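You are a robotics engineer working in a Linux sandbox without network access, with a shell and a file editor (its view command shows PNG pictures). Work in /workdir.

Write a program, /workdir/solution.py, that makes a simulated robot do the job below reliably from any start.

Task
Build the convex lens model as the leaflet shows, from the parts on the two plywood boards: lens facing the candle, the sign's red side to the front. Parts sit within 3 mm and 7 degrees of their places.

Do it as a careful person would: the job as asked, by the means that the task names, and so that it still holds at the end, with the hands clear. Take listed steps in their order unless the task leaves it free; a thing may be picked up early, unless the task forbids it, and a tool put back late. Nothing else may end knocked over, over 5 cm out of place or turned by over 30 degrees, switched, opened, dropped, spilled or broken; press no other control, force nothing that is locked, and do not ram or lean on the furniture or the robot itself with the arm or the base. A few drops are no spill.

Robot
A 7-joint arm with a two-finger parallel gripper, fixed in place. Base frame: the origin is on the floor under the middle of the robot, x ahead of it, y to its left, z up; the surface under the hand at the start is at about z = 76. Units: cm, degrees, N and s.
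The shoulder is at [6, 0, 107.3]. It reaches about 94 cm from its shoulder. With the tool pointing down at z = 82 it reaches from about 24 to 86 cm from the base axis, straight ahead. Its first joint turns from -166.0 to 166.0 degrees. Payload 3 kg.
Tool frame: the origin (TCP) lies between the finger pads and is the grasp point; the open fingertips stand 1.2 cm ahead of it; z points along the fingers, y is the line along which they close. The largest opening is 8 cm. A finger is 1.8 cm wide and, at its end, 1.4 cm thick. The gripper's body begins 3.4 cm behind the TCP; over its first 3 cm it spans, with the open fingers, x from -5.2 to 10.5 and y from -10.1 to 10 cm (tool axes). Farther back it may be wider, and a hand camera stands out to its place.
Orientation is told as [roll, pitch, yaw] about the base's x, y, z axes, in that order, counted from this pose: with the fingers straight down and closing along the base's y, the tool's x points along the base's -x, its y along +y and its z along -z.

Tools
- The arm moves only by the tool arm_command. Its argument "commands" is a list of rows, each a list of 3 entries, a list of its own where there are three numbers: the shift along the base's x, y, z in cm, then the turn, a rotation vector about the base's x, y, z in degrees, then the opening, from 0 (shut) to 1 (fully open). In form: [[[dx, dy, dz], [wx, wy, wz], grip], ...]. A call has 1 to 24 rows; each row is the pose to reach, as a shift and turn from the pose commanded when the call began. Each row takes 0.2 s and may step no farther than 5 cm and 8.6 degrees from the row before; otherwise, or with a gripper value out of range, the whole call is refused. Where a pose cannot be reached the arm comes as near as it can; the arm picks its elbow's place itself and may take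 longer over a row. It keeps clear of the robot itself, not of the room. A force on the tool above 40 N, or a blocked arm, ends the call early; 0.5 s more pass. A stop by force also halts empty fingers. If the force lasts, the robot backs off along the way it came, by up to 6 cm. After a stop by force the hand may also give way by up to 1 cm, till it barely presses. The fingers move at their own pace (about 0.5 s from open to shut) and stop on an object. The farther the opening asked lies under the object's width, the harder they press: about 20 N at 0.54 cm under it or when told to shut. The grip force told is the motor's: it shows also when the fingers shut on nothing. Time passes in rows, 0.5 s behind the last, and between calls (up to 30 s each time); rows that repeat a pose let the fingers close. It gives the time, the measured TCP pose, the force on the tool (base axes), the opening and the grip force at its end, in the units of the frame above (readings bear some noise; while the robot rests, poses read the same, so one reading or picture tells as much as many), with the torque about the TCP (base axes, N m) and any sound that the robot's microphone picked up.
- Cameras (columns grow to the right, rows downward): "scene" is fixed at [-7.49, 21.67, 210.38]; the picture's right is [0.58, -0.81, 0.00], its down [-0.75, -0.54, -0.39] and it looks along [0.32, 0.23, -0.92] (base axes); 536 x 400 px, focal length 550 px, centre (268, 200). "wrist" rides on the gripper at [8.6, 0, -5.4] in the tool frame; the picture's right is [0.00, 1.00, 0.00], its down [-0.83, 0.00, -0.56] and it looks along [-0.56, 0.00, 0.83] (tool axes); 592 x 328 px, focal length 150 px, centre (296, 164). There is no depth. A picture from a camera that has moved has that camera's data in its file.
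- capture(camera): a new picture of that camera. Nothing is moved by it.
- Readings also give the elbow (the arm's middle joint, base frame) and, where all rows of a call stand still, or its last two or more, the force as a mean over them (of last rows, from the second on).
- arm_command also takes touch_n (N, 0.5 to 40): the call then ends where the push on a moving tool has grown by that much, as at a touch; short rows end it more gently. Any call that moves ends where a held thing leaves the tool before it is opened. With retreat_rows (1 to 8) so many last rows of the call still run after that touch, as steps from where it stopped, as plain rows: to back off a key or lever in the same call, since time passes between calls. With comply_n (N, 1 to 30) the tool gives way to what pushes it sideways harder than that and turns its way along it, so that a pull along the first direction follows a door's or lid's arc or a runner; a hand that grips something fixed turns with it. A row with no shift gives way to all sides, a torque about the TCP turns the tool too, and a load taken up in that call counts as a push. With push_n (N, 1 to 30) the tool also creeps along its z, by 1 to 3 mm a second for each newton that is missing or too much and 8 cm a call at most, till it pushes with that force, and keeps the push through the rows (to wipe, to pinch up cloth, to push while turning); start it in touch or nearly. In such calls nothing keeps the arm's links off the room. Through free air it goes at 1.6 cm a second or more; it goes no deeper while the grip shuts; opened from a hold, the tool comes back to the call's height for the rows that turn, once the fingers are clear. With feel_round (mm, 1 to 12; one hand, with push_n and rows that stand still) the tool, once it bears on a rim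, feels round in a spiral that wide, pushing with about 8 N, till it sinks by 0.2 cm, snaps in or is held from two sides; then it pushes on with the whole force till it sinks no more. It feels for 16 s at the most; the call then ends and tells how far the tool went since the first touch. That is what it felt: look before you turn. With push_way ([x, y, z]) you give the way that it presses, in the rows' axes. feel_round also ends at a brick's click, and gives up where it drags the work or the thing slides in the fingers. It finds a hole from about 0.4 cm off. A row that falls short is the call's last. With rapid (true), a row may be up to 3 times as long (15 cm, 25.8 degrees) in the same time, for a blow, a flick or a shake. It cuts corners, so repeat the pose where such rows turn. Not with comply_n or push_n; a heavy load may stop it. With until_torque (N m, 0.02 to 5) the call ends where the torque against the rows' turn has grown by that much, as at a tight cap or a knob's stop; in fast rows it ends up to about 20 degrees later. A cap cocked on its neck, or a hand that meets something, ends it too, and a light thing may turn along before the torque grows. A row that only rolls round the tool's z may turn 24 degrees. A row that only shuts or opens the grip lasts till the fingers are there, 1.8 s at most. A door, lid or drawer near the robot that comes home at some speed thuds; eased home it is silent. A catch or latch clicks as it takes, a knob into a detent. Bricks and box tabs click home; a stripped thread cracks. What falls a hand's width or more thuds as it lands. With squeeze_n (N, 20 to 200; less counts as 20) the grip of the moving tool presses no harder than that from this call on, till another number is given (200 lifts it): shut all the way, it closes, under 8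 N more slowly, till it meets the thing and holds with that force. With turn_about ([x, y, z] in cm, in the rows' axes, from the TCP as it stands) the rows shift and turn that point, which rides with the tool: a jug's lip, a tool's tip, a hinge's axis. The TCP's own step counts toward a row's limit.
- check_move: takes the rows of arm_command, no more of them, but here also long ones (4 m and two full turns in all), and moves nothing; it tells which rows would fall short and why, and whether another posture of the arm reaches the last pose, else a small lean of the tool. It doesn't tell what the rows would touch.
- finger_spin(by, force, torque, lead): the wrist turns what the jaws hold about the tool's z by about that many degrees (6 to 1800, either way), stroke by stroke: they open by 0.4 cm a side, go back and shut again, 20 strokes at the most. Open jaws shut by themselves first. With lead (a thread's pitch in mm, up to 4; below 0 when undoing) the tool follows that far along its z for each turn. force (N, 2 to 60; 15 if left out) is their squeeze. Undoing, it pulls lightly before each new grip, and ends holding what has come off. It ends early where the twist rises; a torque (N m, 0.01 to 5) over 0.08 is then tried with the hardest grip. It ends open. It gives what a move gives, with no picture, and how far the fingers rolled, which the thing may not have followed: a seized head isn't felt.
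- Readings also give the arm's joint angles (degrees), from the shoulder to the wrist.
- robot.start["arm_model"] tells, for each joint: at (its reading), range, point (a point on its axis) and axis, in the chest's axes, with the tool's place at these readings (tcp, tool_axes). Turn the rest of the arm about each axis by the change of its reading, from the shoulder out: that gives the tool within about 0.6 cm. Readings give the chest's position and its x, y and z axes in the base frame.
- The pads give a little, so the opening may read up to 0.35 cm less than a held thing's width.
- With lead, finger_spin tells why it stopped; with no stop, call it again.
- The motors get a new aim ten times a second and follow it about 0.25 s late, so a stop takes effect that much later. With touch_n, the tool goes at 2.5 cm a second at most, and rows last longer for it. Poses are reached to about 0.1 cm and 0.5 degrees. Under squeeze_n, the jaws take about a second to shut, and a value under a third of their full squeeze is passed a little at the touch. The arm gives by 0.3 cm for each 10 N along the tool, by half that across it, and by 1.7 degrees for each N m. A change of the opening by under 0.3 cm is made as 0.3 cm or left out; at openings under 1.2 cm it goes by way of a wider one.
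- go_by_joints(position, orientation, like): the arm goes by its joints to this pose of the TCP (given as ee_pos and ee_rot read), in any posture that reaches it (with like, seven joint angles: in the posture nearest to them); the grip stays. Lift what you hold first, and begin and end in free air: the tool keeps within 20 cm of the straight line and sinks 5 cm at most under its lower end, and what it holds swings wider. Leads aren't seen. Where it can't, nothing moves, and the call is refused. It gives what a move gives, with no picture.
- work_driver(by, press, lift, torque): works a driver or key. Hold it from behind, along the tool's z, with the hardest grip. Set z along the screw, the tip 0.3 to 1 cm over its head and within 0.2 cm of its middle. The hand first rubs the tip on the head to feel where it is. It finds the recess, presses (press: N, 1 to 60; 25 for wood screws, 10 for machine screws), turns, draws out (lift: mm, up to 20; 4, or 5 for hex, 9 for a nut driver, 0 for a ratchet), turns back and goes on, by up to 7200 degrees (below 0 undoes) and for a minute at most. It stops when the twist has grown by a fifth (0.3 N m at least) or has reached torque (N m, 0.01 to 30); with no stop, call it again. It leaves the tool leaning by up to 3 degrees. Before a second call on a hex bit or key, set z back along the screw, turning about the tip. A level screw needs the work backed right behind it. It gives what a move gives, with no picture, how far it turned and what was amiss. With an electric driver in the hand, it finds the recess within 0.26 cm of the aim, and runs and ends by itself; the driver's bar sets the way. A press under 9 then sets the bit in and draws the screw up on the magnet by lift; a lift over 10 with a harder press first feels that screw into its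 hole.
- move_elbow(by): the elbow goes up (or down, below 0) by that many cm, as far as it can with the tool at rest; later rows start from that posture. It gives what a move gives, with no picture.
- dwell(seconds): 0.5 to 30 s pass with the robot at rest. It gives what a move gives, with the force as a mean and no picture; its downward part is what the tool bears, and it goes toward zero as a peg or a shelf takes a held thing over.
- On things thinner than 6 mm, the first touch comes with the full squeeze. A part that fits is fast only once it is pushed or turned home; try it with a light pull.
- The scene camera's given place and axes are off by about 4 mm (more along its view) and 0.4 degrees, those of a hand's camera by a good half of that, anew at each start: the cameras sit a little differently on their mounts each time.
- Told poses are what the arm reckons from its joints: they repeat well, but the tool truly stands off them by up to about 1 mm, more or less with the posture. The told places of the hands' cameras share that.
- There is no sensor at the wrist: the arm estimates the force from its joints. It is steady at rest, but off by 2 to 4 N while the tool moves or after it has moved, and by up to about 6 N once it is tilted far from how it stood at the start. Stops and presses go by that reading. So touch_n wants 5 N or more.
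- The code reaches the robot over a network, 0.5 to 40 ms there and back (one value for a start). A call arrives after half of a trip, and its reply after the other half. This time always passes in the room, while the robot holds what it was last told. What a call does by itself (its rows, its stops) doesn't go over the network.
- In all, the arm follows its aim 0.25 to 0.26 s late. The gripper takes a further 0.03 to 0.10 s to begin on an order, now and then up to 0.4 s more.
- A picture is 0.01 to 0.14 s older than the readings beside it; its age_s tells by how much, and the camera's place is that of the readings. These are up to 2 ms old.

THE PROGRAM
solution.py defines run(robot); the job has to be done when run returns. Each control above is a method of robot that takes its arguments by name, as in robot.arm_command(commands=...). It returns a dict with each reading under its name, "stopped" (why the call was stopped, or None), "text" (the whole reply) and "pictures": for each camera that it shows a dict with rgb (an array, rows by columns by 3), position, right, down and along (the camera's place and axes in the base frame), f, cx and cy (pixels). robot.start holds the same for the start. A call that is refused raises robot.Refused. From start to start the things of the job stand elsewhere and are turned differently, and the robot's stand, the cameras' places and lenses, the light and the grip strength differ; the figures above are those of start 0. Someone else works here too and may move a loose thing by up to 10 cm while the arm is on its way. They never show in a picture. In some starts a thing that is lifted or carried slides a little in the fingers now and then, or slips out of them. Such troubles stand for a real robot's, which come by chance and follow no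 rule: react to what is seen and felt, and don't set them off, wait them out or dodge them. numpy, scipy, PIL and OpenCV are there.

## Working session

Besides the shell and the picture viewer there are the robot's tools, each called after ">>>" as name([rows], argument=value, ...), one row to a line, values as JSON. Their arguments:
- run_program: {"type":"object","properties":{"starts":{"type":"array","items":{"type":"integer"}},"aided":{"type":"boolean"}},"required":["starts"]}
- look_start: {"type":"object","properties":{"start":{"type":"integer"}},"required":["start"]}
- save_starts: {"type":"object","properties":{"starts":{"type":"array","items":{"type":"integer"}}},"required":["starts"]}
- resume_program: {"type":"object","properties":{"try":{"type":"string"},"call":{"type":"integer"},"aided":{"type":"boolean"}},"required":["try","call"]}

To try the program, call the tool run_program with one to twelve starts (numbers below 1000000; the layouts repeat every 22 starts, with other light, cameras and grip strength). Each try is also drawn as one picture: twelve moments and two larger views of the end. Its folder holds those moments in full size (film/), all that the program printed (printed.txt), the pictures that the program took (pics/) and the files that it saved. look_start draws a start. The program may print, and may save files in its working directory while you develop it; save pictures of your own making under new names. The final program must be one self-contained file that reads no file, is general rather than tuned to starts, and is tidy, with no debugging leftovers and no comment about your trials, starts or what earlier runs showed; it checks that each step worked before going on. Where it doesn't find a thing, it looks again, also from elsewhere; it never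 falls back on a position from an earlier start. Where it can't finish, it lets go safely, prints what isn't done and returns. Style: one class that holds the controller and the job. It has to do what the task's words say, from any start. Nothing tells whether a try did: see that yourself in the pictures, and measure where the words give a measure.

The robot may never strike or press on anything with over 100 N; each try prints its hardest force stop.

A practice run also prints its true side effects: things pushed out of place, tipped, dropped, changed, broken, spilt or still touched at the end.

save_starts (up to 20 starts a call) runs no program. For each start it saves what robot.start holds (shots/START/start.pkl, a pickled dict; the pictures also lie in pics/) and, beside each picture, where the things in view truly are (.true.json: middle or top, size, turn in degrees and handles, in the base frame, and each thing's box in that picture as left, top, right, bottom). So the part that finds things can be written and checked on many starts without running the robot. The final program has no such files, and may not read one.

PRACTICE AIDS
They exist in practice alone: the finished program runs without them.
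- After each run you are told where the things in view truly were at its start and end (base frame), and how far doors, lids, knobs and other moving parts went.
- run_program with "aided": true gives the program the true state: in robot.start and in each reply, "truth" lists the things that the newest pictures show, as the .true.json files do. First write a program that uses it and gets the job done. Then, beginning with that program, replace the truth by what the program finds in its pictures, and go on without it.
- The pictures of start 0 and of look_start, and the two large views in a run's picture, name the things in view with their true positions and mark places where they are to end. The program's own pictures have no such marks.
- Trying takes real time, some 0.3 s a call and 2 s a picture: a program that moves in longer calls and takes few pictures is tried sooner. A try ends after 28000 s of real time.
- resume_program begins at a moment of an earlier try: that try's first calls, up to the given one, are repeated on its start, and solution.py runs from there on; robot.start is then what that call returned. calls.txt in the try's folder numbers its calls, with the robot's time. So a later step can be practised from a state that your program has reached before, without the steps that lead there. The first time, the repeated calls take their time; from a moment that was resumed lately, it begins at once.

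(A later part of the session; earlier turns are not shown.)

```bash
cd /workdir; cat src/e_find.py src/f_survey.py
```

```text
    # ------------------------------------------------------------------ finding things in pictures

    def camera(self, view):
        return view.told if view.hand is None else view.told @ self.mount_error

    def sights(self, thing, views):
        """Each view with a map of how far its camera sees, past the hand and all known things but this one."""
        others, pairs = self.obstacles([thing])[1:], []
        if self.held and self.held is not thing:
            others = np.concatenate([others, carry_boxes(self.tool() @ self.in_hand, self.held.shape.boxes)])
        for view in views:
            boxes = others if view.hand is None else np.concatenate([others, view.hand])
            pairs.append((view, depth_map(view, carry_boxes(invert(self.camera(view)), boxes))))
        return pairs

    def score(self, rows, poses, sights, slack):
        """The pictures' evidence for each pose, and the most that they could give."""
        return np.hstack([sum(evidence(view, depth, invert(self.camera(view)) @ poses[first:first + 4000], rows, slack)
                              for view, depth in sights) for first in range(0, max(len(poses), 1), 4000)])

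    def fit(self, rows, pose, sights, play, axes=np.eye(3), reach=.4, calibrate=False):
        """Brings a thing's edges onto those in the pictures. Play: how far it may shift and turn, along these axes."""
        anchor = pose
        axes = np.kron(np.eye(2), axes)
        stiffness = np.zeros((12, 12))
        stiffness[:6, :6] = axes @ np.diag(np.power(play, -2.0)) @ axes.T
        stiffness[6:, 6:] = np.diag(np.power(MOUNT_PLAY if calibrate else np.full(6, 1e-5), -2.0))
        for factor in (1, 1, .6, .35, .2, .1, .05, 0):
            strayed = np.concatenate([pose[:3, 3] - anchor[:3, 3], turn_between(anchor, pose),
                                      self.mount_error[:3, 3], turn_between(np.eye(4), self.mount_error)])
            strayed[6:] *= calibrate
            matrix, vector = stiffness.copy(), -stiffness @ strayed
            for view, depth in sights:
                camera = self.camera(view)
                local = invert(camera) @ pose
                offsets, pulls, weights = edge_errors(view, depth, local, rows, reach * factor)
                twists = pulls[:, 3:] - np.radians(np.cross(local[:3, 3], pulls[:, :3]))
                slopes = np.hstack([pulls[:, :3] @ camera[:3, :3].T, twists @ camera[:3, :3].T, -pulls])
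                matrix += EDGE_TRUST * (slopes.T * weights) @ slopes
                vector += EDGE_TRUST * (slopes.T * weights) @ offsets
            step = np.linalg.solve(matrix, vector)
            pose = frame((turn(step[3:6]) @ pose)[:3, :3], pose[:3, 3] + step[:3])
            if calibrate:
                self.mount_error = self.mount_error @ shift(step[6:9]) @ turn(step[9:])
        return pose

    def floor(self, points):
        """The height of the table, board or base under each point."""
        heights = np.full(points.shape[:-1], self.table)
        for name in SUPPORTS:
            support = self.things[name]
            if support.pose is not None:
                local = (points - support.pose[:3, 3]) @ support.pose[:3, :2]
                heights[(np.abs(local) < support.shape.boxes[0, 3, :2]).all(-1)] = support.pose[2, 3]
        return heights

    def rest(self, thing, poses):
        """The poses, raised or lowered till the thing's lowest part is on what lies under it."""
        corners = carry(poses, thing.shape.corners)
        lowest = corners[..., 2].min(-1)
        low = (corners[..., 2] < lowest[..., None] + .1)[..., None]
        floor = self.floor((corners * low).sum(-2) / low.sum(-2)) if thing.name in PARTS else self.table
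        return shift(0, 0, floor - lowest) @ poses

    def overlap(self, thing, poses):
        """How deep the thing would stand in other things at each pose."""
        return -box_gaps(carry_boxes(poses, thing.shape.boxes[:1]), self.obstacles([thing])[1:], 0.0).min(-1)

    @staticmethod
    def distinct(shape, poses, scores, count, least=.55):
        """Which of the best poses differ from all better ones."""
        order = np.argsort(-scores)[:4000]
        arrows = shape.twins[:, :3, :3] @ (.55, 0, .83)
        axes = poses[order, :3, :3]
        spread = axes @ (arrows.T @ arrows / len(arrows)) @ axes.transpose(0, 2, 1)
        traits = np.hstack([poses[order, :3, 3] / shape.size ** .6, axes @ arrows.mean(0), 2 * spread.reshape(-1, 9)])
        kept = []
        while len(order) and len(kept) < count:
            kept.append(order[0])
            apart = np.linalg.norm(traits - traits[0], axis=1) > least
            order, traits = order[apart], traits[apart]
        return np.array(kept, int)

    def climb(self, thing, rows, poses, leaning, sights, spreads):
        """Lets each pose climb to a better one near it."""
        for spread in spreads:
            steps = spread * self.random.normal(size=(len(poses), 24, 5))
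            steps[:, 0] = 0
            steps[~leaning, :, 2:4] = 0
            axes = turn(steps[..., 2:] * 90 / thing.shape.size)[..., :3, :3] @ poses[:, None, :3, :3]
            tries = self.rest(thing, frame(axes, poses[:, None, :3, 3] + steps[..., :3] * (1, 1, 0)))
            scores = self.score(rows, tries.reshape(-1, 4, 4), sights, spread * .7)[0].reshape(len(poses), -1)
            scores -= 2 * np.maximum(self.overlap(thing, tries) - .3, 0)
            poses = tries[np.arange(len(poses)), scores.argmax(1)]
        return poses, scores.max(1)

    def thinned(self, rows, count):
        """Some of the marks of each kind, standing for them all."""
        kept = []
        for kind in np.unique(rows[:, KIND]):
            alike = self.random.permutation(rows[rows[:, KIND] == kind])
            kept.append(alike[:int(count * SHARE[int(kind)])].copy())
            kept[-1][:, SIZE] *= len(alike) / len(kept[-1])
        return np.vstack(kept)

    def guesses(self, thing, sights, rows, middle, radius, step):
        """The best distinct poses from a grid round a place: flat ones, and ones that lean off an edge."""
        shape = thing.shape
        line = step * np.arange(-(radius // step), radius // step + 1)
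        places = np.array([(x, y, 0) for x in line for y in line if np.hypot(x, y) < radius + step / 2]) + middle
        turns = chain(turn(Z, np.arange(0, 360, 15.)), shape.stances)
        turns = turns[self.distinct(shape, turns, np.zeros(len(turns)), len(turns), .3)]
        groups = [chain(shift(places), turns)]
        around = rims((shape.size / 2, 0))
        downhill = -self.floor(places[:, None] + around) @ around
        edge = np.linalg.norm(downhill, axis=1) > .1
        if thing.name in PARTS and edge.any():
            leans = shift(places[edge])[:, None] @ turn(np.cross(Z, unit(downhill[edge]))[:, None], [11, 22, 45, 68])
            groups.append(chain(leans, turns))
        for i, poses in enumerate(groups):
            poses = self.rest(thing, poses)
            poses = poses[np.argsort(-self.score(self.thinned(rows, 20), poses, sights, .7 * step)[0])[:4000]]
            poses = poses[self.overlap(thing, poses) < step][:2000]
            groups[i] = poses[self.distinct(shape, poses, self.score(rows, poses, sights, .5 * step)[0], 30)]
        return np.concatenate(groups), np.arange(sum(map(len, groups))) >= len(groups[0])

    def resting_poses(self, thing, sights, middle, radius):
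        """The likeliest poses of a thing that rests within a radius of a place, and whether it leans in them."""
        shape, step = thing.shape, .42 * thing.shape.size ** .6
        rows = self.thinned(shape.marks, 70)
        poses, leaning = self.guesses(thing, sights, rows, middle, radius, step)
        if not len(poses):
            return
        poses, scores = self.climb(thing, rows, poses, leaning, sights, step * np.array([.5, .3]))
        more, more_leaning = self.guesses(thing, sights, rows, poses[scores.argmax(), :3, 3], 1.1 * step, step / 2)
        poses, leaning = np.concatenate([poses, more]), np.concatenate([leaning, more_leaning])
        poses, scores = self.climb(thing, rows, poses, leaning, sights, step * np.array([.35, .25, .15, .1]))
        for group in (np.flatnonzero(~leaning), np.flatnonzero(leaning)):
            for i in group[self.distinct(shape, poses[group], scores[group], 5)]:
                pose = self.fit(shape.marks, poses[i], sights, LEANING_PLAY if leaning[i] else RESTING_PLAY)
                if not leaning[i] or self.lean(shape, pose) > 7:
                    yield pose, leaning[i]

    def holders(self, thing, seat):
        return [self.things[name] for name in HOLDERS.get(thing.name, ()) if seat is TARGETS[thing.name]]

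    def goal(self, thing, seat):
        """A part's pose in a seat, given how the parts that hold it there have come to stand."""
        support, offsets = self.things[seat.support], []
        for holder in self.holders(thing, seat):
            top = (0, 0, holder.shape.corners[:, 2].max(), 1)
            offsets.append((holder.pose - support.pose @ TARGETS[holder.name].place) @ top)
        return shift(np.mean(offsets or [np.zeros(4)], 0)[:3] * (1, 1, 0)) @ support.pose @ seat.place

    @staticmethod
    def foot(thing, pose):
        corners = carry(pose, thing.shape.corners)
        return corners[corners[:, 2] < corners[:, 2].min() + 1].mean(0)

    def leanings(self, thing, pose, most):
        """The pose of a tall part in its slot or hole, then others in which it leans by up to so many degrees."""
        foot = self.foot(thing, pose) + .5 * Z
        ways = GRIPS[thing.kind].closings @ pose[:3, :3].T
        axes = unit(np.cross(Z, ways[np.abs(ways[:, 2]) < .5]))
        poses = chain(shift(foot), turn(axes[:, None], np.arange(1., 12)), shift(-foot), pose)
        return np.concatenate([pose[None], poses[self.lean(thing.shape, poses) < most]])

    def seated_pose(self, thing, seat, pose, sights):
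        """The best pose near this one for a part in a seat: at the bottom or stuck part way, and perhaps leaning."""
        if thing.name in STORED:
            poses, play = self.leanings(thing, pose, 7.5), SLOT_PLAY
        else:
            poses, play = shift(pose[:3, 3]) @ turn(Z, heading(pose)), POCKET_PLAY
        poses = chain(shift(0, 0, self.goal(thing, seat)[2, 3] - pose[2, 3] + seat.depth * np.array([0, .5, 1])), poses)
        got, most = self.score(thing.shape.marks, poses, sights, .1)
        best = (got - most * (.7 + .3 * np.abs(poses[:, 2, 3] - poses[0, 2, 3]))).argmax()
        return self.fit(thing.shape.marks, poses[best], sights, play, reach=.45)

    def open_seats(self, thing):
        """The seats that a part could stand in now."""
        seats = [table[thing.name] for table in (TARGETS, STORED) if thing.name in table]
        seats += SPARE_SEATS["sign"] if thing.name == "sign" else []
        return [seat for seat in seats if all(h.seat is TARGETS[h.name] for h in self.holders(thing, seat))]

    def search(self, thing, sights, middle, radius):
        """The likeliest poses of a thing near a place, best first, with their evidence."""
        found = [SimpleNamespace(pose=pose, seat=None, doubt=.05 * leaning)
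                 for pose, leaning in self.resting_poses(thing, sights, middle, radius)]
        for seat in self.open_seats(thing):
            goal = self.goal(thing, seat)
            if np.linalg.norm((goal[:3, 3] - middle)[:2]) < radius:
                found.append(SimpleNamespace(pose=self.seated_pose(thing, seat, goal, sights), seat=seat, doubt=-.05))
        for f in found:
            got, f.most = self.score(thing.shape.marks, f.pose[None], sights, .03)[:, 0]
            f.got = got - f.doubt * f.most
        poses = np.reshape([f.pose for f in found], (-1, 4, 4))
        return [found[i] for i in self.distinct(thing.shape, poses, np.array([f.got for f in found]), 6)]

    @staticmethod
    def lean(shape, poses):
        """By how many degrees each pose is off the nearest way in which the thing can rest on the level."""
        return angle_between(chain(shape.stances, shape.twins)[:, 2, :3], poses[..., None, 2, :3]).min(-1)

    # ------------------------------------------------------------------ learning where everything is

    def agreement(self, thing, pose, sights):
        """From about -1 to 1: how well the pictures bear out a pose. Too little in view counts as no evidence."""
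        got, most = self.score(thing.shape.marks, pose[None], sights, .05)[:, 0]
        return got / max(most, .25)

    def refuted(self, thing, view):
        """Whether a picture shows enough of a thing's noted place to tell that it isn't there."""
        got, most = self.score(thing.shape.marks, thing.pose[None], self.sights(thing, [view]), .15)[:, 0]
        return most > .35 and got < .1 * most

    def move(self, thing, pose):
        """Notes a new pose of a thing, and so of the parts that stand in it."""
        for part in self.things.values():
            if part.seat and part.seat.support == thing.name:
                part.pose = pose @ invert(thing.pose) @ part.pose
        thing.pose = pose

    def locate(self, thing, views, middle, radius, least=SURE):
        """Searches pictures for a thing and notes its pose, if it is there. Gives the likeliest poses."""
        found = self.search(thing, self.sights(thing, views), middle, radius)
        if not found or found[0].got < least * max(found[0].most, .5 * len(views)):
            return []
        self.move(thing, found[0].pose)
        thing.seat = found[0].seat
        return found

    def measure(self, thing, views, play=None, reach=.35):
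        """Corrects the pose of a thing that is about where it is noted: within a play, or in its seat. Tells if it is."""
        sights = self.sights(thing, views)
        if play is None:
            pose = self.seated_pose(thing, thing.seat, thing.pose, sights)
        else:
            pose = self.fit(thing.shape.marks, thing.pose, sights, play, reach=reach)
        if self.agreement(thing, pose, sights) < LEAST_SEEN.get(thing.kind, SURE):
            return False
        self.move(thing, pose)
        return True

    def find_base(self):
        here = self.tool()[:3, 3]
        pictures = self.robot.start["pictures"]
        for view in (self.view(pictures["wrist"]), make_view(pictures["scene"])):
            if self.locate(self.base, [view], here, 50, .45):
                return
        bearing = np.degrees(np.arctan2(here[1], here[0]))
        for aside in bearing + np.array([0, -40, 40, -80, 80]):
            place = turn(Z, aside)[:3, 0] * 55
            if self.locate(self.base, [self.look_down(place, aside)], place, 45, .45):
                return
        raise RuntimeError("the base wasn't found")

    def facing(self):
        """The base's pose, turned about if need be so that its y points away from the robot."""
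        away = self.base.pose[:3, 1] @ (self.base.pose[:3, 3] - self.shoulder) > 0
        return self.base.pose @ turn(Z, 0 if away else 180)

    def overview(self, x, y=-8):
        """A picture from high above a place near the base."""
        return self.look_down(carry(self.facing(), [(x, y, 0)])[0], heading(self.facing()) + 90)

    def survey(self):
        """Finds the base, the boards and the leaflet from above, checks the hand camera, and finds the parts."""
        self.find_base()
        middle = self.base.pose[:3, 3]
        above = [self.overview(-18), self.overview(18)]
        if not self.locate(self.base, above, middle, 12):
            raise RuntimeError("the base wasn't found again")
        for name in FIXTURES[1:]:
            views = list(above)
            for place in ((0, 0), (-38, -5), (38, -5), None):
                if self.locate(self.things[name], views[-2:], middle, 52, LEAST_SEEN.get(name, SURE)) or place is None:
                    break
                views.append(self.overview(*place))
        for name, seat in STORED.items():
            if self.things[seat.support].pose is None:
                raise RuntimeError(f"the {seat.support} wasn't found")
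            part = self.things[name]
            part.seat, part.pose = seat, self.goal(part, seat)
        self.calibrate(above)
        for name, parts in (("lens board", ["cup", "cap"]), ("screen board", ["first block", "second block"])):
            self.survey_board(self.things[name], [self.things[part] for part in parts])
        self.headroom = 0.0

    def feel_base(self):
        """The height of the base's top, from a light touch with the fingertips."""
        self.opening = 1.5
        tool = shift(carry(self.facing(), [(-8, 0, FINGERTIP)])[0]) @ turn(Z, heading(self.facing()) + 90) @ DOWN
        self.travel(shift(0, 0, HEADROOM) @ tool)
        above = self.aim
        self.follow(self.line(above, shift(0, 0, 1.5) @ tool))
        met = self.creep(shift(0, 0, -1.5) @ tool, .1, PRESS)
        height = self.tool()[2, 3] - FINGERTIP
        self.follow(self.line(self.aim, above))
        if not met:
            raise RuntimeError("the base wasn't felt")
        return height

    def calibrate(self, above):
        """Learns how the hand camera truly sits on its mount, from a touch and views of the base from all sides."""
        views, facing = list(above), self.facing()
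        for x, side in ((-5, (0, .6, 1)), (0, (-.7, 0, 1)), (5, (0, -.6, 1)), (0, (.7, 0, 1))):
            views.append(self.look_at(carry(facing, [(x, 0, 0)])[0], 19, facing[:3, :3] @ side))
        for reach, felt in ((.8, False), (.4, False), (.6, True), (.3, True)):
            if felt and reach > .5:
                self.base.pose[2, 3] = self.feel_base()
            self.base.pose = self.fit(self.base.shape.marks, self.base.pose, self.sights(self.base, views),
                                      (2, 2, .002 if felt else 1, .05, .05, 5), reach=reach, calibrate=True)
        if self.agreement(self.base, self.base.pose, self.sights(self.base, views)) < SURE:
            raise RuntimeError("the views of the base don't agree")
        self.table = self.base.pose[2, 3] - 2 * self.base.shape.boxes[0, 3, 2]

    def survey_board(self, board, loose):
        middle = board.pose[:3, 3]
        views = [self.look_at(middle, 25, Z)]
        views.append(self.look_at(middle, 24, earlier=views))
        self.move(board, self.rest(board, board.pose))
        if not self.measure(board, views, RESTING_PLAY, .8):
            self.scout(board, middle)
        for name, seat in STORED.items():
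            if seat.support == board.name:
                self.measure(self.things[name], views)
        for thing in loose:
            if not self.locate(thing, views, middle, 21, FAINT):
                self.scout(thing, middle)

    def scout(self, thing, place):
        """Looks for a thing from high up: round a place, then over the boards and the base."""
        headroom, self.headroom, seen = self.headroom, HEADROOM, []
        try:
            for place in [place] * 2 + [self.things[name].pose[:3, 3] for name in SUPPORTS]:
                place = np.append(place[:2], self.table + 2)
                seen.append(self.look_at(place, 25, None if seen else Z, seen))
                seen.append(self.look_at(place, 22, earlier=seen))
                if self.locate(thing, seen[-2:], place, 28, FAINT):
                    return
            raise RuntimeError(f"the {thing.name} wasn't found")
        finally:
            self.headroom = headroom

    def keep_track(self, view, but=None):
        """Finds anew what a picture doesn't show where it was. Tells whether anything has moved."""
        moved = False
        for thing in (self.things[name] for name in SUPPORTS + LOOSE):
            if thing is not but and thing is not self.held and thing.seat is None and self.refuted(thing, view):
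                noted = thing.pose[:3, 3]
                if self.locate(thing, [view], noted, 12, .45):
                    moved |= np.linalg.norm(thing.pose[:3, 3] - noted) > .7
        return moved

    def look_closely(self, thing, earlier):
        middle = carry(thing.pose, thing.shape.corners).mean(0)
        return self.look_at(middle, 9 + .6 * thing.shape.size, earlier=earlier, subject=thing)

    def find_seated(self, thing):
        """Looks from several sides at a part that should stand in its seat. Tells whether it does."""
        views, support = [], self.things[thing.seat.support]
        for _ in range(4):
            views.append(self.look_closely(thing, views))
            self.keep_track(views[-1])
            if not self.measure(support, views, SUPPORT_PLAY):
                self.scout(support, support.pose[:3, 3])
                views = []
            elif len(views) > 1 and self.measure(thing, views):
                for holder in self.holders(thing, thing.seat):
                    self.measure(holder, views, HOLDER_PLAY)
                return True
        thing.seat, thing.done = None, False
        return False

    def find(self, thing):
        """Looks at a part from near by, until views from different sides leave no doubt about how it stands."""
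        views, screen = [], self.things["screen"]
        for _ in range(8):
            if thing.seat and self.find_seated(thing):
                return
            views.append(self.look_closely(thing, views))
            self.keep_track(views[-1], thing)
            middle = thing.pose[:3, 3]
            if len(views) > 1 and screen.seat and np.linalg.norm(screen.pose[:3, 3] - middle) < 20:
                self.measure(screen, views)
            found = self.locate(thing, views, middle, 2.5) if len(views) > 1 else []
            if not found or self.agreement(thing, thing.pose, self.sights(thing, views[-1:])) < FAINT:
                views = views[-1:]
                if not self.locate(thing, views, middle, 12):
                    self.scout(thing, middle)
                    views = []
            elif len(found) == 1 or len(views) > 3 or found[0].got - found[1].got > .25 * found[0].got ** .5:
                if thing.seat is None:
                    return
        raise RuntimeError(f"the {thing.name} wasn't made out")
```

```bash
cd /workdir; cat src/g_plan.py src/h_handle.py src/i_job.py
```

```text
    # ------------------------------------------------------------------ choosing grips

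    @staticmethod
    def width(thing, grips):
        """How wide a part is between the pads."""
        if thing.kind == "cup":
            return np.full(grips.shape[:-2], CUP_WIDTH)
        return 2 * np.abs(carry(invert(grips), thing.shape.corners)[..., 1]).max(-1)

    def effort(self, thing, poses, grips):
        """What it costs to take or leave a part at these poses by these grips: infinite where there is no room."""
        size = (poses @ grips).shape[:-2]
        tools = (poses @ grips).reshape(-1, 4, 4)
        openings = np.broadcast_to(self.width(thing, grips) + SPARE_OPENING, size).ravel()
        slant = angle_between(tools[:, :3, 2], -Z)
        low_camera = np.maximum(LEAST_CAMERA_HEIGHT - tools[:, 2, :3] @ self.mount[:3, 3], 0)
        costs = np.where((slant < 62) & (np.abs(tools[:, 2, 1]) < .45), slant / 90 + .7 * low_camera, np.inf)
        obstacles = self.obstacles([thing])
        for lift, back in ((0, 0), (HOVER, 0), (0, STANDOFF / 2), (0, STANDOFF)):
            left = np.flatnonzero(np.isfinite(costs))
            for some in np.array_split(left, len(left) // 5000 + 1):
                at = shift(0, 0, lift) @ tools[some] @ shift(0, 0, -back)
                gaps = self.clearance(at, openings[some], obstacles, .5)
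                costs[some] += self.posture(at).strain / 4 + np.where(gaps > 0, .5 - gaps, np.inf)
        return costs.reshape(size)

    def efforts(self, thing, poses):
        """For each pose of a part and each of its grips: the least effort, and which twin of the pose gives it."""
        costs = self.effort(thing, (poses[:, None] @ thing.shape.twins)[:, :, None], GRIPS[thing.kind].poses)
        return costs.min(1) + GRIPS[thing.kind].costs, costs.argmin(1)

    def rough_grip(self, thing):
        """A grip that isn't square to the part, for getting it out of a tight place; None if there is none."""
        tools = chain(shift(thing.pose[:3, 3]), turn(Z, np.arange(0, 360, 6.)), turn(Y, np.arange(-45, 46, 5.)),
                      turn(X, np.arange(-15, 16, 5.)), DOWN, shift([-.5, 0, .5], 0, [[-.7], [-1.2]]))
        grips = invert(thing.pose) @ tools
        askew = angle_between(grips[:, None, :3, 1], GRIPS[thing.kind].closings).min(1)
        grips, askew = grips[askew < 40], askew[askew < 40]
        costs = self.effort(thing, thing.pose, grips) + askew / 15
        return grips[costs.argmin()] if np.isfinite(costs.min()) else None

    def waystations(self, thing):
        """Poses in which a part can be set down clear of all else: upright, or lying as it does now."""
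        places = np.concatenate([carry(self.things[name].pose, [(x, y, 0) for x, y in spots]) for name, spots in SPOTS.items()])
        stances = thing.shape.stances
        likeness = chain(stances, thing.shape.twins)[:, 2, :3] @ thing.pose[2, :3]
        turns = chain(turn(Z, np.arange(0, 360, 30.)), stances[sorted({0, 1, likeness.argmax() // len(thing.shape.twins)})])
        turns = turns[self.distinct(thing.shape, turns, np.zeros(len(turns)), len(turns), .2)]
        poses = self.rest(thing, chain(shift(places), turns))
        others = self.obstacles([thing] + [self.things[name] for name in SUPPORTS])[1:]
        return poses[box_gaps(carry_boxes(poses, thing.shape.boxes), others, 2).min(-1) > 1.5]

    def plan(self, thing, seat, shunned=None):
        """The next grip on a part, and where that takes it: to the seat, else to a place for gripping it anew.

        With places to shun, the part is set down far from them in any case. Gives None if there is no way.
        """
        grips, goal = GRIPS[thing.kind], self.goal(thing, seat)
        if len(thing.shape.twins) > 4:
            up = thing.pose[2, :3]
            thing.pose = thing.pose @ turn(Z, np.degrees(np.arctan2(up[1], up[0])))
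        # The closing fingers can tip a plate to any lean that its slot allows.
        starts = self.leanings(thing, thing.pose, 4.5) if thing.name in PLATES and thing.seat else thing.pose[None]
        costs, twins = self.efforts(thing, np.concatenate([starts, goal[None]]))
        takes, leave = costs[:-1] + angle_between(starts[:, None, :3, 2], thing.pose[:3, 2]) / 8, costs[-1]
        take = takes.min(0) + .3 * thing.failures * self.random.random(len(leave))

        def grip(index):
            start = takes[:, index].argmin()
            return invert(thing.pose) @ starts[start] @ thing.shape.twins[twins[start, index]] @ grips.poses[index]

        direct = take + leave if shunned is None else np.full(1, np.inf)
        if direct.min() < 4:
            return SimpleNamespace(grip=grip(direct.argmin()), seat=seat, pose=goal)

        seats = SPARE_SEATS.get(thing.name)
        stations = np.array([self.goal(thing, spare) for spare in seats]) if seats else self.waystations(thing)
        there, station_twins = self.efforts(thing, stations)
        # A squat part may be set down a little askew, and tips onto its face as the fingers open.
        skews = np.arange(-TIPPING.get(thing.kind, 0), TIPPING.get(thing.kind, 0) + 1)
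        beside = np.clip(np.arange(len(take))[:, None] + skews, 0, len(take) - 1)
        alike = grips.rows[beside] == grips.rows[:, None]
        arrivals = there[:, beside] + np.where(alike, np.abs(skews) / (1 + skews.max()), np.inf)
        arrive = arrivals.min(-1)
        onward = (there + leave).min(1)
        onward = np.minimum(onward, REGRIP + (there + (arrive + onward[:, None]).min(0)).min(1))
        if shunned is not None:
            near = np.linalg.norm(stations[:, None, :2, 3] - shunned[:, :2], axis=-1).min(1) < ELBOW_ROOM
            onward = np.where(near, np.inf, np.minimum(onward, 10 + there.min(1)))
        total = take + arrive + onward[:, None] + REGRIP
        if direct.min() < total.min():
            return SimpleNamespace(grip=grip(direct.argmin()), seat=seat, pose=goal)
        if np.isinf(total.min()):
            rough = self.rough_grip(thing) if np.isfinite(onward.min()) and not seats else None
            station = None if rough is None else self.parking(thing, rough, stations, onward)
            return None if station is None else SimpleNamespace(grip=rough, seat=None, pose=station)
        station, first = np.unravel_index(total.argmin(), total.shape)
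        level = beside[first, arrivals[station, first].argmin()]
        tool = stations[station] @ thing.shape.twins[station_twins[station, level]] @ grips.poses[level]
        return SimpleNamespace(grip=grip(first), seat=seats and seats[station],
                               pose=self.rest(thing, tool @ invert(grip(first))))

    def parking(self, thing, grip, stations, costs=0):
        """The best pose among these stations in which to leave a part that is held by this grip; None if none does."""
        poses = stations[:, None] @ thing.shape.twins
        costs = (self.effort(thing, poses, grip) + np.reshape(costs, (-1, 1))
                 + angle_between(poses[..., 2, :3], thing.pose[2, :3]) / 10)
        return poses.reshape(-1, 4, 4)[costs.argmin()] if np.isfinite(costs.min()) else None

    def hindrance(self, thing, seat):
        """The loose part that keeps the hand from this part or from its seat."""
        others = [self.things[name] for name in LOOSE if name != thing.name and self.things[name].seat is None]
        for other in sorted(others, key=lambda t: np.linalg.norm(t.pose[:3, 3] - thing.pose[:3, 3])):
            noted, other.pose = other.pose, None
            way = self.plan(thing, seat)
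            other.pose = noted
            if way:
                return other
        raise RuntimeError(f"no grip takes the {thing.name} to its place")

    # ------------------------------------------------------------------ handling parts

    def squared(self, thing, in_hand, pivot):
        """A part's pose in the hand, turned about a point till the part lies flat against the pads."""
        ways = GRIPS[thing.kind].closings @ in_hand[:3, :3].T
        way = ways[ways[:, 1].argmax()]
        return shift(pivot) @ turn(unit(np.cross(way, Y)), angle_between(way, Y)) @ shift(-pivot) @ in_hand

    def pick(self, thing, grip):
        """Takes a part by a grip and lifts it clear."""
        self.opening = self.width(thing, grip) + SPARE_OPENING
        self.travel(thing.pose @ grip @ shift(0, 0, -STANDOFF))
        views = [self.look()]
        if self.keep_track(views[0]):
            raise RuntimeError(f"things have moved round the {thing.name}")
        level = (thing.name in LOOSE or thing.seat is None) and self.lean(thing.shape, thing.pose) < 7
        noted, play = thing.pose, LEVEL_PLAY if level else PROPPED_PLAY
        self.measure(thing, views, play)
        tool = thing.pose @ grip
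        self.follow(self.line(self.aim, tool @ shift(0, 0, -STANDOFF)))
        if self.creep(tool):
            self.draw_back()
            raise RuntimeError(f"the fingers didn't get round the {thing.name}")
        thing.pose = noted
        self.measure(thing, views + [self.look()], play)
        self.held, in_hand = thing, invert(self.tool()) @ thing.pose
        self.gripped = self.squared(thing, in_hand, in_hand[:3, 3] * Y)
        self.gripped[1, 3] = 0
        self.in_hand = self.gripped
        self.command(self.aim[None], hold=4, squeeze_n=SQUEEZE)
        self.command(self.aim[None], hold=2)
        width = self.width(thing, invert(self.in_hand))
        if not self.holding() or not .85 * width - .1 < self.reading["width"] < width + .25:
            self.release()
            raise RuntimeError(f"the fingers didn't close on the {thing.name} as they should")
        self.opening, thing.seat, thing.done = self.reading["width"], None, False
        self.lift(thing)
        self.measure_held(self.look())

    def holding(self):
        return self.reading["width"] > .1 and self.reading["grasp_force"] > 1

    def release(self):
        """Opens a little and draws the fingers back."""
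        thing, self.held = self.held, None
        thing.pose = self.tool() @ self.in_hand
        self.opening = max(self.reading["width"], self.width(thing, invert(self.in_hand))) + SPARE_OPENING
        self.command(self.aim[None], hold=5)
        self.draw_back()

    def measure_held(self, view):
        """Corrects the pose of the held part in the hand."""
        thing, tool = self.held, self.tool()
        if not self.holding():
            raise RuntimeError(f"the {thing.name} slipped out")
        pose = self.fit(thing.shape.marks, tool @ self.gripped, self.sights(thing, [view]), HELD_PLAY, tool[:3, :3], .3)
        self.in_hand = self.squared(thing, invert(tool) @ pose, carry(invert(tool), [self.foot(thing, pose)])[0])

    def come_down(self, tool):
        """Brings the held part, ever more slowly, to a little above a pose. Tells whether it met something."""
        return self.creep(shift(0, 0, SAG + .4) @ tool) or self.creep(shift(0, 0, .5) @ tool, .2, PRESS)

    def lower(self, tool):
        """Lowers the held part till it bears. Gives how far above the aimed-at pose it stays."""
        way = tool[2, 3] - self.tool()[2, 3] - OVERSHOOT
        self.creep(shift(0, 0, way) @ self.aim, .1, PRESS)
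        return self.tool()[2, 3] - tool[2, 3]

    def ease(self):
        """Takes the arm's push off a part that bears on something."""
        self.command((shift(0, 0, max(self.tool()[2, 3] - self.aim[2, 3], 0)) @ self.aim)[None], hold=1)

    def wedge(self):
        """Turns the held screen a little, till it bears on opposite walls of its two slots and so can't lean."""
        seated, middle = self.aim, (self.aim @ self.in_hand)[:3, 3]
        turned = shift(middle) @ turn(Z, self.random.choice((-WEDGING, WEDGING))) @ shift(-middle) @ seated
        self.creep(shift(0, 0, .2) @ seated, .1)
        self.command(self.line(self.aim, shift(0, 0, .2) @ turned, 1, .5), hold=2)
        self.creep(turned, .1)

    def touch_down(self, thing, pose):
        """Lowers the held part onto a flat spot. Gives by how much it hangs lower in the hand than noted."""
        self.travel(shift(0, 0, HOVER) @ pose @ invert(self.in_hand))
        self.measure_held(self.look())
        tool = self.rest(thing, self.tool() @ self.in_hand) @ invert(self.in_hand)
        self.come_down(tool)
        sag = self.lower(tool)
        self.ease()
        self.gripped = self.in_hand = shift(-sag * self.tool()[2, :3]) @ self.in_hand
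        return sag

    def set_down(self, thing, pose):
        self.touch_down(thing, pose)
        self.release()

    def lift(self, thing):
        if self.creep(shift(0, 0, HOVER) @ self.aim, .3, 15):
            raise RuntimeError(f"the {thing.name} didn't come up")

    def find_in_hand(self, thing):
        """Finds how far a part that has slid, and whose height in the hand is felt, went sideways and turned."""
        sights, tool = self.sights(thing, [self.look()]), self.tool()
        rows, slides, count = edges(thing.shape.marks), np.zeros((1, 2)), 600
        bottom = carry(tool @ self.in_hand, thing.shape.corners)[:, 2].min()
        for scale in (1, .3, .1, .04):
            slides = (slides[:, None] + scale * self.random.normal(size=(count, 2))).reshape(-1, 2)
            poses = (shift(.5 * slides[:, :1] * unit(np.cross(tool[:3, 1], Z))) @ tool
                     @ turn(Y, 6 * slides[:, 1]) @ self.in_hand)
            poses = shift(0, 0, bottom - carry(poses, thing.shape.corners)[..., 2].min(-1)) @ poses
            got, most = self.score(rows, poses, sights, .15 * scale)
            order = np.argsort(.01 * dot(slides, slides) - (got - .4 * most) / max(np.median(most), .1))
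            slides, count = slides[order[:15]], 20
        self.gripped = self.in_hand = invert(tool) @ poses[order[0]]

    def insert(self, thing, seat):
        """Sets the held part into a seat. Where it bears on the rim, it is tried again a little aside."""
        def tool(height):
            return shift(0, 0, height) @ self.goal(thing, seat) @ twin @ invert(self.in_hand)

        def sight():
            view = self.look()
            self.measure_held(view)
            if not self.measure(support, [view], SUPPORT_PLAY) and self.keep_track(view):
                raise RuntimeError(f"things have moved round the {support.name}")
            for holder in self.holders(thing, seat):
                self.measure(holder, [view], HOLDER_PLAY)

        support, twins = self.things[seat.support], thing.shape.twins
        twin = twins[self.effort(thing, self.goal(thing, seat) @ twins, invert(self.in_hand)).argmin()]
        self.travel(tool(HOVER))
        sight()
        if self.come_down(tool(seat.depth)):
            raise RuntimeError(f"the {thing.name} has slid in the fingers")
        across = unit(self.aim[:3, 1] * (1, 1, 0))
        for nudge in NUDGES:
            sight()
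            self.settle(shift(nudge @ np.array([np.cross(across, Z), across])) @ tool(seat.depth + .2))
            left = self.lower(tool(0))
            if left < seat.depth - .25:
                self.ease()
                if seat is TARGETS["screen"]:
                    self.wedge()
                self.release()
                thing.seat = seat
                return
            if left > seat.depth + .2:
                break
            self.creep(shift(0, 0, .5) @ self.tool())
        raise RuntimeError(f"the {thing.name} doesn't go into its place")

    def recover(self, thing):
        """After a mishap: finds a part that slipped out, or feels how one hangs that is still held and puts it down."""
        self.command(self.aim[None], hold=3)
        if not self.holding():
            self.held, self.opening, thing.pose = None, 2.0, self.rest(thing, self.tool() @ self.in_hand)
            self.scout(thing, thing.pose[:3, 3])
            return
        self.lift(thing)
        thing.pose = self.tool() @ self.in_hand
        station = self.parking(thing, invert(self.in_hand), self.waystations(thing))
        if station is None:
            raise RuntimeError(f"there is no room to put the {thing.name} down")
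        if thing.name in LOOSE:
            self.set_down(thing, station)
            return
        slid = self.touch_down(thing, station) > .2
        self.lift(thing)
        if slid:
            self.find_in_hand(thing)
        else:
            seats = SPARE_SEATS[thing.name]
            poses = np.array([self.goal(thing, seat) for seat in seats])[:, None] @ thing.shape.twins
            self.destination = seats[self.effort(thing, poses, invert(self.in_hand)).min(1).argmin()]
        self.insert(thing, self.destination)

    # ------------------------------------------------------------------ the job

    def misplacement(self, thing):
        """How far a part is noted to be from its place on the base, in cm and degrees."""
        errors = invert(self.base.pose @ TARGETS[thing.name].place) @ thing.pose @ thing.shape.twins
        angles = (angle_between(errors[:, :3, 2], Z) if len(errors) > 4
                  else np.linalg.norm(turn_between(np.eye(4), errors), axis=-1))
        return np.linalg.norm(errors[0, :3, 3]), angles.min()

    def sits_well(self, thing, limit=WELL_SEATED):
        """Whether a part is noted to be in its place. The more often it was tried, the less is asked."""
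        if thing.seat is not TARGETS[thing.name]:
            return False
        distance, angle = self.misplacement(thing)
        return distance < min(limit + .015 * thing.failures, .28) and angle < min(5 + .4 * thing.failures, 6.8)

    def bring(self, thing, seat):
        """Takes a part one grip nearer to a seat, or moves aside what is in its way."""
        moved, way = thing, self.plan(thing, seat)
        if way is None:
            moved = self.hindrance(thing, seat)
            self.find(moved)
            way = self.plan(moved, TARGETS[moved.name], np.stack([thing.pose, self.goal(thing, seat)])[:, :3, 3])
        if way is None:
            raise RuntimeError(f"the {moved.name} is in the way")
        self.checked, self.destination = False, way.seat
        self.pick(moved, way.grip)
        if way.seat is None:
            self.set_down(moved, way.pose)
        else:
            self.insert(moved, way.seat)

    def advance(self, thing):
        """Finds a part and, unless it sits well in its place, does the next thing that gets it there."""
        target = TARGETS[thing.name]
        rider = next((self.things[name] for name in HOLDERS if thing.name in HOLDERS[name]), None)
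        ridden = rider is not None and rider.seat is TARGETS[rider.name]
        self.find(thing)
        thing.done = self.sits_well(thing, WELL_CENTRED if thing.kind == "cup" and not ridden else WELL_SEATED)
        if thing.done:
            return
        thing.failures += thing.seat is target
        for holder in self.holders(thing, thing.seat):
            if not self.sits_well(holder, WELL_CENTRED + .04):
                holder.done = False
                return
        if ridden and self.find_seated(rider):
            self.bring(rider, STORED[rider.name])
        else:
            self.bring(thing, target)

    def check_model(self):
        """Looks the whole model over, and marks the parts that need a closer look."""
        facing, views = self.facing(), []
        for x, side in ((-10, (.5, -.6, 1)), (-10, (.5, .6, 1)), (6, (-.3, .6, 1)), (6, (0, -.7, 1))):
            views.append(self.look_at(carry(facing, [(x, 0, 3)])[0], 17, facing[:3, :3] @ side))
        self.measure(self.base, views, SUPPORT_PLAY)
        for thing in (self.things[name] for name in PARTS):
            thing.done = self.measure(thing, views) and self.sits_well(thing, WELL_SEATED + .04)
        self.checked = True

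    def assemble(self):
        """Works on the first part of the leaflet that isn't in its place, till all are and a last check agrees."""
        for _ in range(MOST_STEPS):
            thing = next((self.things[name] for name in PARTS if not self.things[name].done), None)
            if thing is None and self.checked:
                return
            if thing is None:
                self.check_model()
                continue
            if thing.failures > MOST_FAILURES:
                raise RuntimeError(f"the {thing.name} couldn't be set in its place")
            try:
                if self.held is None:
                    self.advance(thing)
                else:
                    self.recover(self.held)
            except (RuntimeError, self.robot.Refused) as trouble:
                self.report(trouble)
                thing.failures += 1

    def let_go(self):
        """Leaves the hand empty and well above the work."""
        if self.held is not None:
            try:
                self.recover(self.held)
            except (RuntimeError, self.robot.Refused):
                if self.held is not None:
                    self.creep(shift(0, 0, self.table - self.aim[2, 3]) @ self.aim, .3, PRESS)
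                    self.release()
        if self.base.pose is not None:
            self.overview(0, -18)

    def report(self, trouble):
        print(trouble)

    def build(self):
        try:
            self.survey()
            self.assemble()
        except (RuntimeError, self.robot.Refused) as trouble:
            self.report(trouble)
        try:
            self.let_go()
        except (RuntimeError, self.robot.Refused) as trouble:
            self.report(trouble)
        missing = [name for name in PARTS if not self.things[name].done]
        print("Not in place: " + ", ".join(missing) if missing else "The model is built.")


def run(robot):
    LensModelBuilder(robot).build()
```

```bash
cd /workdir; cp -r src src_v3; cat brief.sh seg.sh; cat replay.py; cat t12.py; ls runs | tail -30 | tr '\n' ' '; grep -n "sign" runs/027_start6/log.txt | cut -c1-200 | tail -60
```

```text
#!/bin/bash
for d in $(ls -d runs/$1_* | sort -V); do echo "== $d $(grep -E 'felt' $d/log.txt | cut -d' ' -f2-) lowers $(grep -c LOWER $d/log.txt) stations $(grep -c 'station \[' $d/log.txt) $(grep END $d/log.txt)"; grep -E "TROUBLE|INSPECT .* False|NOT DONE|Error|PLAN.*none|SLID" $d/log.txt | cut -c1-120 | head -${2:-10}; python3 - $d <<'P'
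import sys,re
import numpy as np
last=None
for l in open(sys.argv[1]+'/log.txt'):
    if 'PLAN' in l: last=None; name=l.split()[2]
    m=re.search(r'true in hand \[(.*?)\] noted \[(.*?)\]',l)
    if m:
        t,n=(np.array(g.split(),float) for g in m.groups())
        if last is None: last=n
        if np.linalg.norm(t-last)>.33: print('   in-hand change',l.split()[0],name,(t-last).round(2)); last=t
P
done
#!/bin/bash
# seg.sh RUN t0 t1
awk -v a=$2 -v b=$3 '$1+0>=a && $1+0<=b' runs/$1/log.txt | grep -vE "^[0-9]+  (held|measure (base|[a-z]+ board))|STOP.*touch" | grep -vE "${4:-XXXX}" | sed -E 's/mm r\[[^]]*\]//g; s/ +/ /g; s/true in hand/T/' | cut -c1-130
from devview import *
import glob,sys,time
from dev import ALL,pv,dv
def load(run):
    d=sorted(glob.glob(f'/workdir/runs/{run}*'))[-1]
    S=pickle.load(open(d+'/shots.pkl','rb'))
    start=pickle.load(open('/workdir/shots/0/start.pkl','rb'))
    b=LensModelBuilder(Fake(start))
    return b,S
def at(b,S,i,j=None):
    """state as noted when shot j was taken; view of shot i"""
    s=S[i if j is None else j]
    for n,p in s['poses'].items(): b.things[n].pose=p
    for n,p in s.get('supports',{}).items(): b.things[n].seat=p and (TARGETS if p=='base' else STORED)[n]
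    for n,p in s.get('seats',{}).items(): b.things[n].seat=ALL[p]
    b.gripped=s.get('gripped')
    b.held=s['held'] and b.things[s['held']]; b.in_hand=s['in_hand']; b.mount_error=s['mount']; b.table=s['table']; b.headroom=0
    b.reading=S[i]['reading']; b.aim=b.tool(); b.opening=b.reading['width']
    v=b.view(S[i]['shot']); v.rgb=S[i]['shot']['rgb']; return v
def overlay(b,v,items,box_,s=6):
    x0,y0,x1,y1=box_
    im=cv2.resize(v.rgb[y0:y1,x0:x1,::-1],None,fx=s,fy=s,interpolation=cv2.INTER_CUBIC)
    im=(255*(im/255.)**.6).astype(np.uint8)
    for (t,pose),col in zip(items,[(255,0,255),(0,255,255),(0,255,0),(255,255,0)]):
        depth=b.sights(t,[v])[0][1]; rows=t.shape.marks
        q=in_sight(v,depth,(invert(b.camera(v))@pose)[None],rows[rows[:,KIND]>WHITE])
        for u,w in (q.pixels-(x0,y0))*s: cv2.circle(im,(int(u),int(w)),1,col,-1)
    return im
from replay import *
ims=[]
for run,ids in eval(sys.argv[1]):
    b,S=load(run)
    for i in ids:
        v=at(b,S,i,ids[-1]+1); t=b.things[sys.argv[2]]
        p=project(v,carry(invert(b.camera(v))@t.pose,t.shape.corners)); c=p.mean(0).astype(int); r=int(sys.argv[3])
        x0=np.clip(c[0]-r,0,592-2*r); y0=np.clip(c[1]-r,0,328-2*r)
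        ims.append(overlay(b,v,[(t,t.pose)],(x0,y0,x0+2*r,y0+2*r),480//(2*r)))
print([x for x in S[ids[0]]['truth'] if 'screen' in x['name']])
cv2.imwrite('v/a.png',np.vstack([np.hstack(ims[i:i+2]) for i in range(0,len(ims),2)]))
022_start2 022_start3 022_start4 022_start9 023_start2 023_start4 024_start3 024_start6 024_start7 024_start8 024_start9 025_start10 025_start11 025_start12 025_start13 025_start14 025_start15 025_start6 026_start16 026_start17 026_start18 026_start19 026_start20 026_start21 027_start10 027_start12 027_start13 027_start17 027_start6 027_start7 287:698  held sign [101] d[0.  0.8 0. ]mm r[-0.  0.  0.] w 0.27
290:704  LOWER sign from d[-0.1 -0.8 12.8]mm r[ 0.2 -0.1 -0.1] -> d[-0.4 -0.7 11.7]mm r[0.3 0.  0. ] left 1.17 F [0.3 1.6 0.9]
292:705  held sign [102] d[ 0.   1.4 -0. ]mm r[ 0.  0. -0.] w 0.27
295:711  LOWER sign from d[-0.4  0.9 13.9]mm r[-0.5 -0.3  0.1] -> d[-0.6  0.8 11.9]mm r[-0.7  0.   0.2] left 1.19 F [ 2.4 -0.4  0.7]
296:712 TROUBLE the sign doesn't go into its place
298:721  held sign [103] d[ 0. -0.  0.]mm r[-0. -0.  0.] w 0.27
301:728  LOWER sign from d[ 0.3  0.5 11.8]mm r[-0.1  0.5 -0.1] -> d[ 0.3  0.8 10.7]mm r[-0.1  0.4 -0.1] left 1.07 F [0.1 0.3 0.4]
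304:733  SLID sign d[-1.6 -0.  -0.6]mm r[ 0.  1. -0.]
306:736  held sign [105] d[-0.   0.5 -0. ]mm r[-0.  0.  0.] w 0.27
309:741  held sign [106] d[-0.   1.7 -0. ]mm r[0.  0.1 0. ] w 0.27
312:748  LOWER sign from d[-0.3 -0.2 13.3]mm r[ 0.  -0.3  0.1] -> d[-0.6 -0.5  3.9]mm r[-0.2 -0.6  0.1] left 0.39 F [-1.1 -0.1  1.9]
315:760  measure sign [107, 108] False 0.30 d[0. 0. 0.]mm r[0. 0. 0.]
318:765  measure sign [107, 108, 109] False 0.25 d[0. 0. 0.]mm r[0. 0. 0.]
321:770  measure sign [107, 108, 109, 110] False 0.21 d[0. 0. 0.]mm r[0. 0. 0.]
322:773  locate sign [111] 12 [35.97 56.13 80.97] h162.2 t0.0 seat0 ['0.82/1.07', '0.82/1.07']
323:778  locate sign [111, 112] 2.5 [35.23 56.36 80.99] h162.4 t0.0 seat0 ['1.55/2.95', '1.54/2.96']
324:786  locate sign [111, 112, 113] 2.5 [35.31 56.29 80.75] h-17.6 t176.6 seat0 ['2.02/4.42', '1.87/4.52']
326:796  locate sign [111, 112, 113, 114] 2.5 [35.25 56.31 80.73] h-17.2 t176.1 seat0 ['2.47/5.17', '2.41/5.47']
327:796 PLAN sign none
328:796 TROUBLE no grip takes the sign to its place
329:804  locate sign [115] 12 [34.93 56.27 80.94] h161.7 t0.0 seat0 ['0.57/1.11', '0.42/0.91']
330:810  locate sign [115, 116] 2.5 [35.21 56.23 80.61] h-17.7 t172.6 seat0 ['1.32/2.27', '1.32/2.29']
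332:818  locate sign [115, 116, 117] 2.5 [35.36 56.21 80.87] h162.4 t0.0 seat0 ['1.78/4.61', '1.75/4.59']
334:826  locate sign [115, 116, 117, 118] 2.5 [35.34 56.23 80.88] h162.4 t0.1 seat0 ['2.44/6.07', '2.09/6.15']
335:826 PLAN sign [35.34 56.23 80.88] h162.4 t0.1 tool tilt 0.0 grip [ 0.  -0.   0.9] station None
336:836  measure sign [119] True 0.82 d[-0.2 -0.1  0. ]mm r[-0.  -0.   0.1]
337:841  measure sign [119, 120] True 0.81 d[ 0.1 -0.2 -0. ]mm r[ 0.1 -0.   0.4]
339:848  held sign [121] d[-0.  -0.8  0. ]mm r[-0. -0. -0.] w 0.27
342:850  held sign [122] d[-0.  -0.4  0. ]mm r[-0. -0. -0.] w 0.27
345:855  held sign [123] d[-0.  -0.6  0. ]mm r[-0. -0. -0.] w 0.27
348:860  LOWER sign from d[-0.1  0.1 12.9]mm r[ 0.1  0.  -0. ] -> d[-0.  -0.5  9.5]mm r[-0.   0.3 -0.1] left 0.95 F [-0.1 -0.5  0.9]
350:861  held sign [124] d[-0.  -0.8  0. ]mm r[-0. -0. -0.] w 0.29
353:865  LOWER sign from d[-0.1  0.2 13. ]mm r[ 0.1 -0.4 -0. ] -> d[ 0.2 -0.1  9.5]mm r[-0. -0. -0.] left 0.95 F [ 0.7 -0.5  0.2]
355:866  held sign [125] d[-0.  -0.9  0. ]mm r[-0. -0. -0.] w 0.29
358:872  LOWER sign from d[ 1.2 -0.  13. ]mm r[-0. -0. -0.] -> d[ 1.3 -0.1  9.3]mm r[-0. -0. -0.] left 0.93 F [-0.8 -0.4  1.6]
360:874  held sign [126] d[-0.  -0.8  0. ]mm r[-0. -0. -0.] w 0.27
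363:880  LOWER sign from d[-1.1  0.1 13. ]mm r[-0.1 -0.1 -0. ] -> d[-1.1 -0.2  9.4]mm r[-0.  0. -0.] left 0.94 F [-0.2 -1.3  1.5]
365:881  held sign [127] d[ 0.1 -0.6  0. ]mm r[-0.  0. -0.] w 0.27
368:887  LOWER sign from d[-0.3  0.6 13. ]mm r[ 0.1 -0.1  0.1] -> d[-0.3  0.2  9.5]mm r[ 0.2 -0.1 -0. ] left 0.95 F [-0.1 -1.9  0.7]
370:888  held sign [128] d[-0.  -1.1  0. ]mm r[-0. -0. -0.] w 0.29
373:893  LOWER sign from d[ 0.1 -0.5 12.4]mm r[ 0.1 -0.2  0. ] -> d[ 0.2 -0.6  9.5]mm r[ 0.2 -0.2  0. ] left 0.95 F [-0.6 -1.2  0.6]
375:894  held sign [129] d[-0.  -0.8  0. ]mm r[-0. -0. -0.] w 0.29
378:900  LOWER sign from d[ 1.3  0.  13.2]mm r[-0.1 -0.2  0.1] -> d[ 1.7 -0.   9.7]mm r[-0.1 -0.2  0.1] left 0.97 F [ 0.2 -1.1  0.8]
380:901  held sign [130] d[-0.  -1.1  0. ]mm r[-0. -0. -0.] w 0.29
383:904  LOWER sign from d[-1.7  0.2 13. ]mm r[-0.1  0.2  0. ] -> d[-1.6 -0.2  9.4]mm r[-0.2  0.2  0. ] left 0.94 F [-1.6 -1.7  1.6]
385:906  held sign [131] d[ 0.  -0.7  0. ]mm r[-0. -0. -0.] w 0.29
388:912  LOWER sign from d[-0.   1.4 13.5]mm r[-0.4  0.1  0.1] -> d[0.4 1.1 9.2]mm r[-0.5  0.   0.1] left 0.92 F [ 1.  -1.7  1.6]
390:913  held sign [132] d[-0. -1.  0.]mm r[-0. -0. -0.] w 0.29
393:919  LOWER sign from d[ 0.4 -1.4 13.2]mm r[ 0.4 -0.1  0.1] -> d[ 0.5 -1.4  9.2]mm r[ 0.4 -0.1  0.1] left 0.92 F [-0.2  0.1 -0.2]
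394:921 TROUBLE the sign doesn't go into its place
396:931  held sign [133] d[-0.  0.  0.]mm r[-0. -0. -0.] w 0.27
399:938  LOWER sign from d[ 0.3 -0.4  9.3]mm r[-0.5  0.  -0. ] -> d[ 0.8 -0.7  9.2]mm r[-0.5  0.  -0. ] left 0.92 F [-0.2 -0.4  0.4]
402:943  SLID sign d[-2.7 -0.  -4.2]mm r[-0.  -6.8 -0. ]
404:947  held sign [135] d[ 0.1 -0.8 -0. ]mm r[ 0.  0. -0.] w 0.27
407:952  held sign [136] d[ 0.1 -0.8  0. ]mm r[ 0. -0. -0.] w 0.27
410:956  LOWER sign from d[-0.1  0.2 12.5]mm r[ 0.  -0.1  0.2] -> d[-0.2 -0.4  8.1]mm r[0.  0.4 0.1] left 0.81 F [-0.4 -0.2  0. ]
414:967  measure sign [137, 138] True 0.50 d[ 0.1 -1.3 -8.4]mm r[ 3.4 -0.4 -0. ]
415:967 INSPECT sign True [0.18 3.3 ] [-0.03 -0.17 -0.  ]
432:980  measure sign [139, 140, 141, 142] True 0.38 d[ 0.1 -0.3 -0. ]mm r[2.1 1.9 1. ]
433:980 INSPECT sign True [0.21 5.73] [-0.02 -0.21 -0.  ]
```

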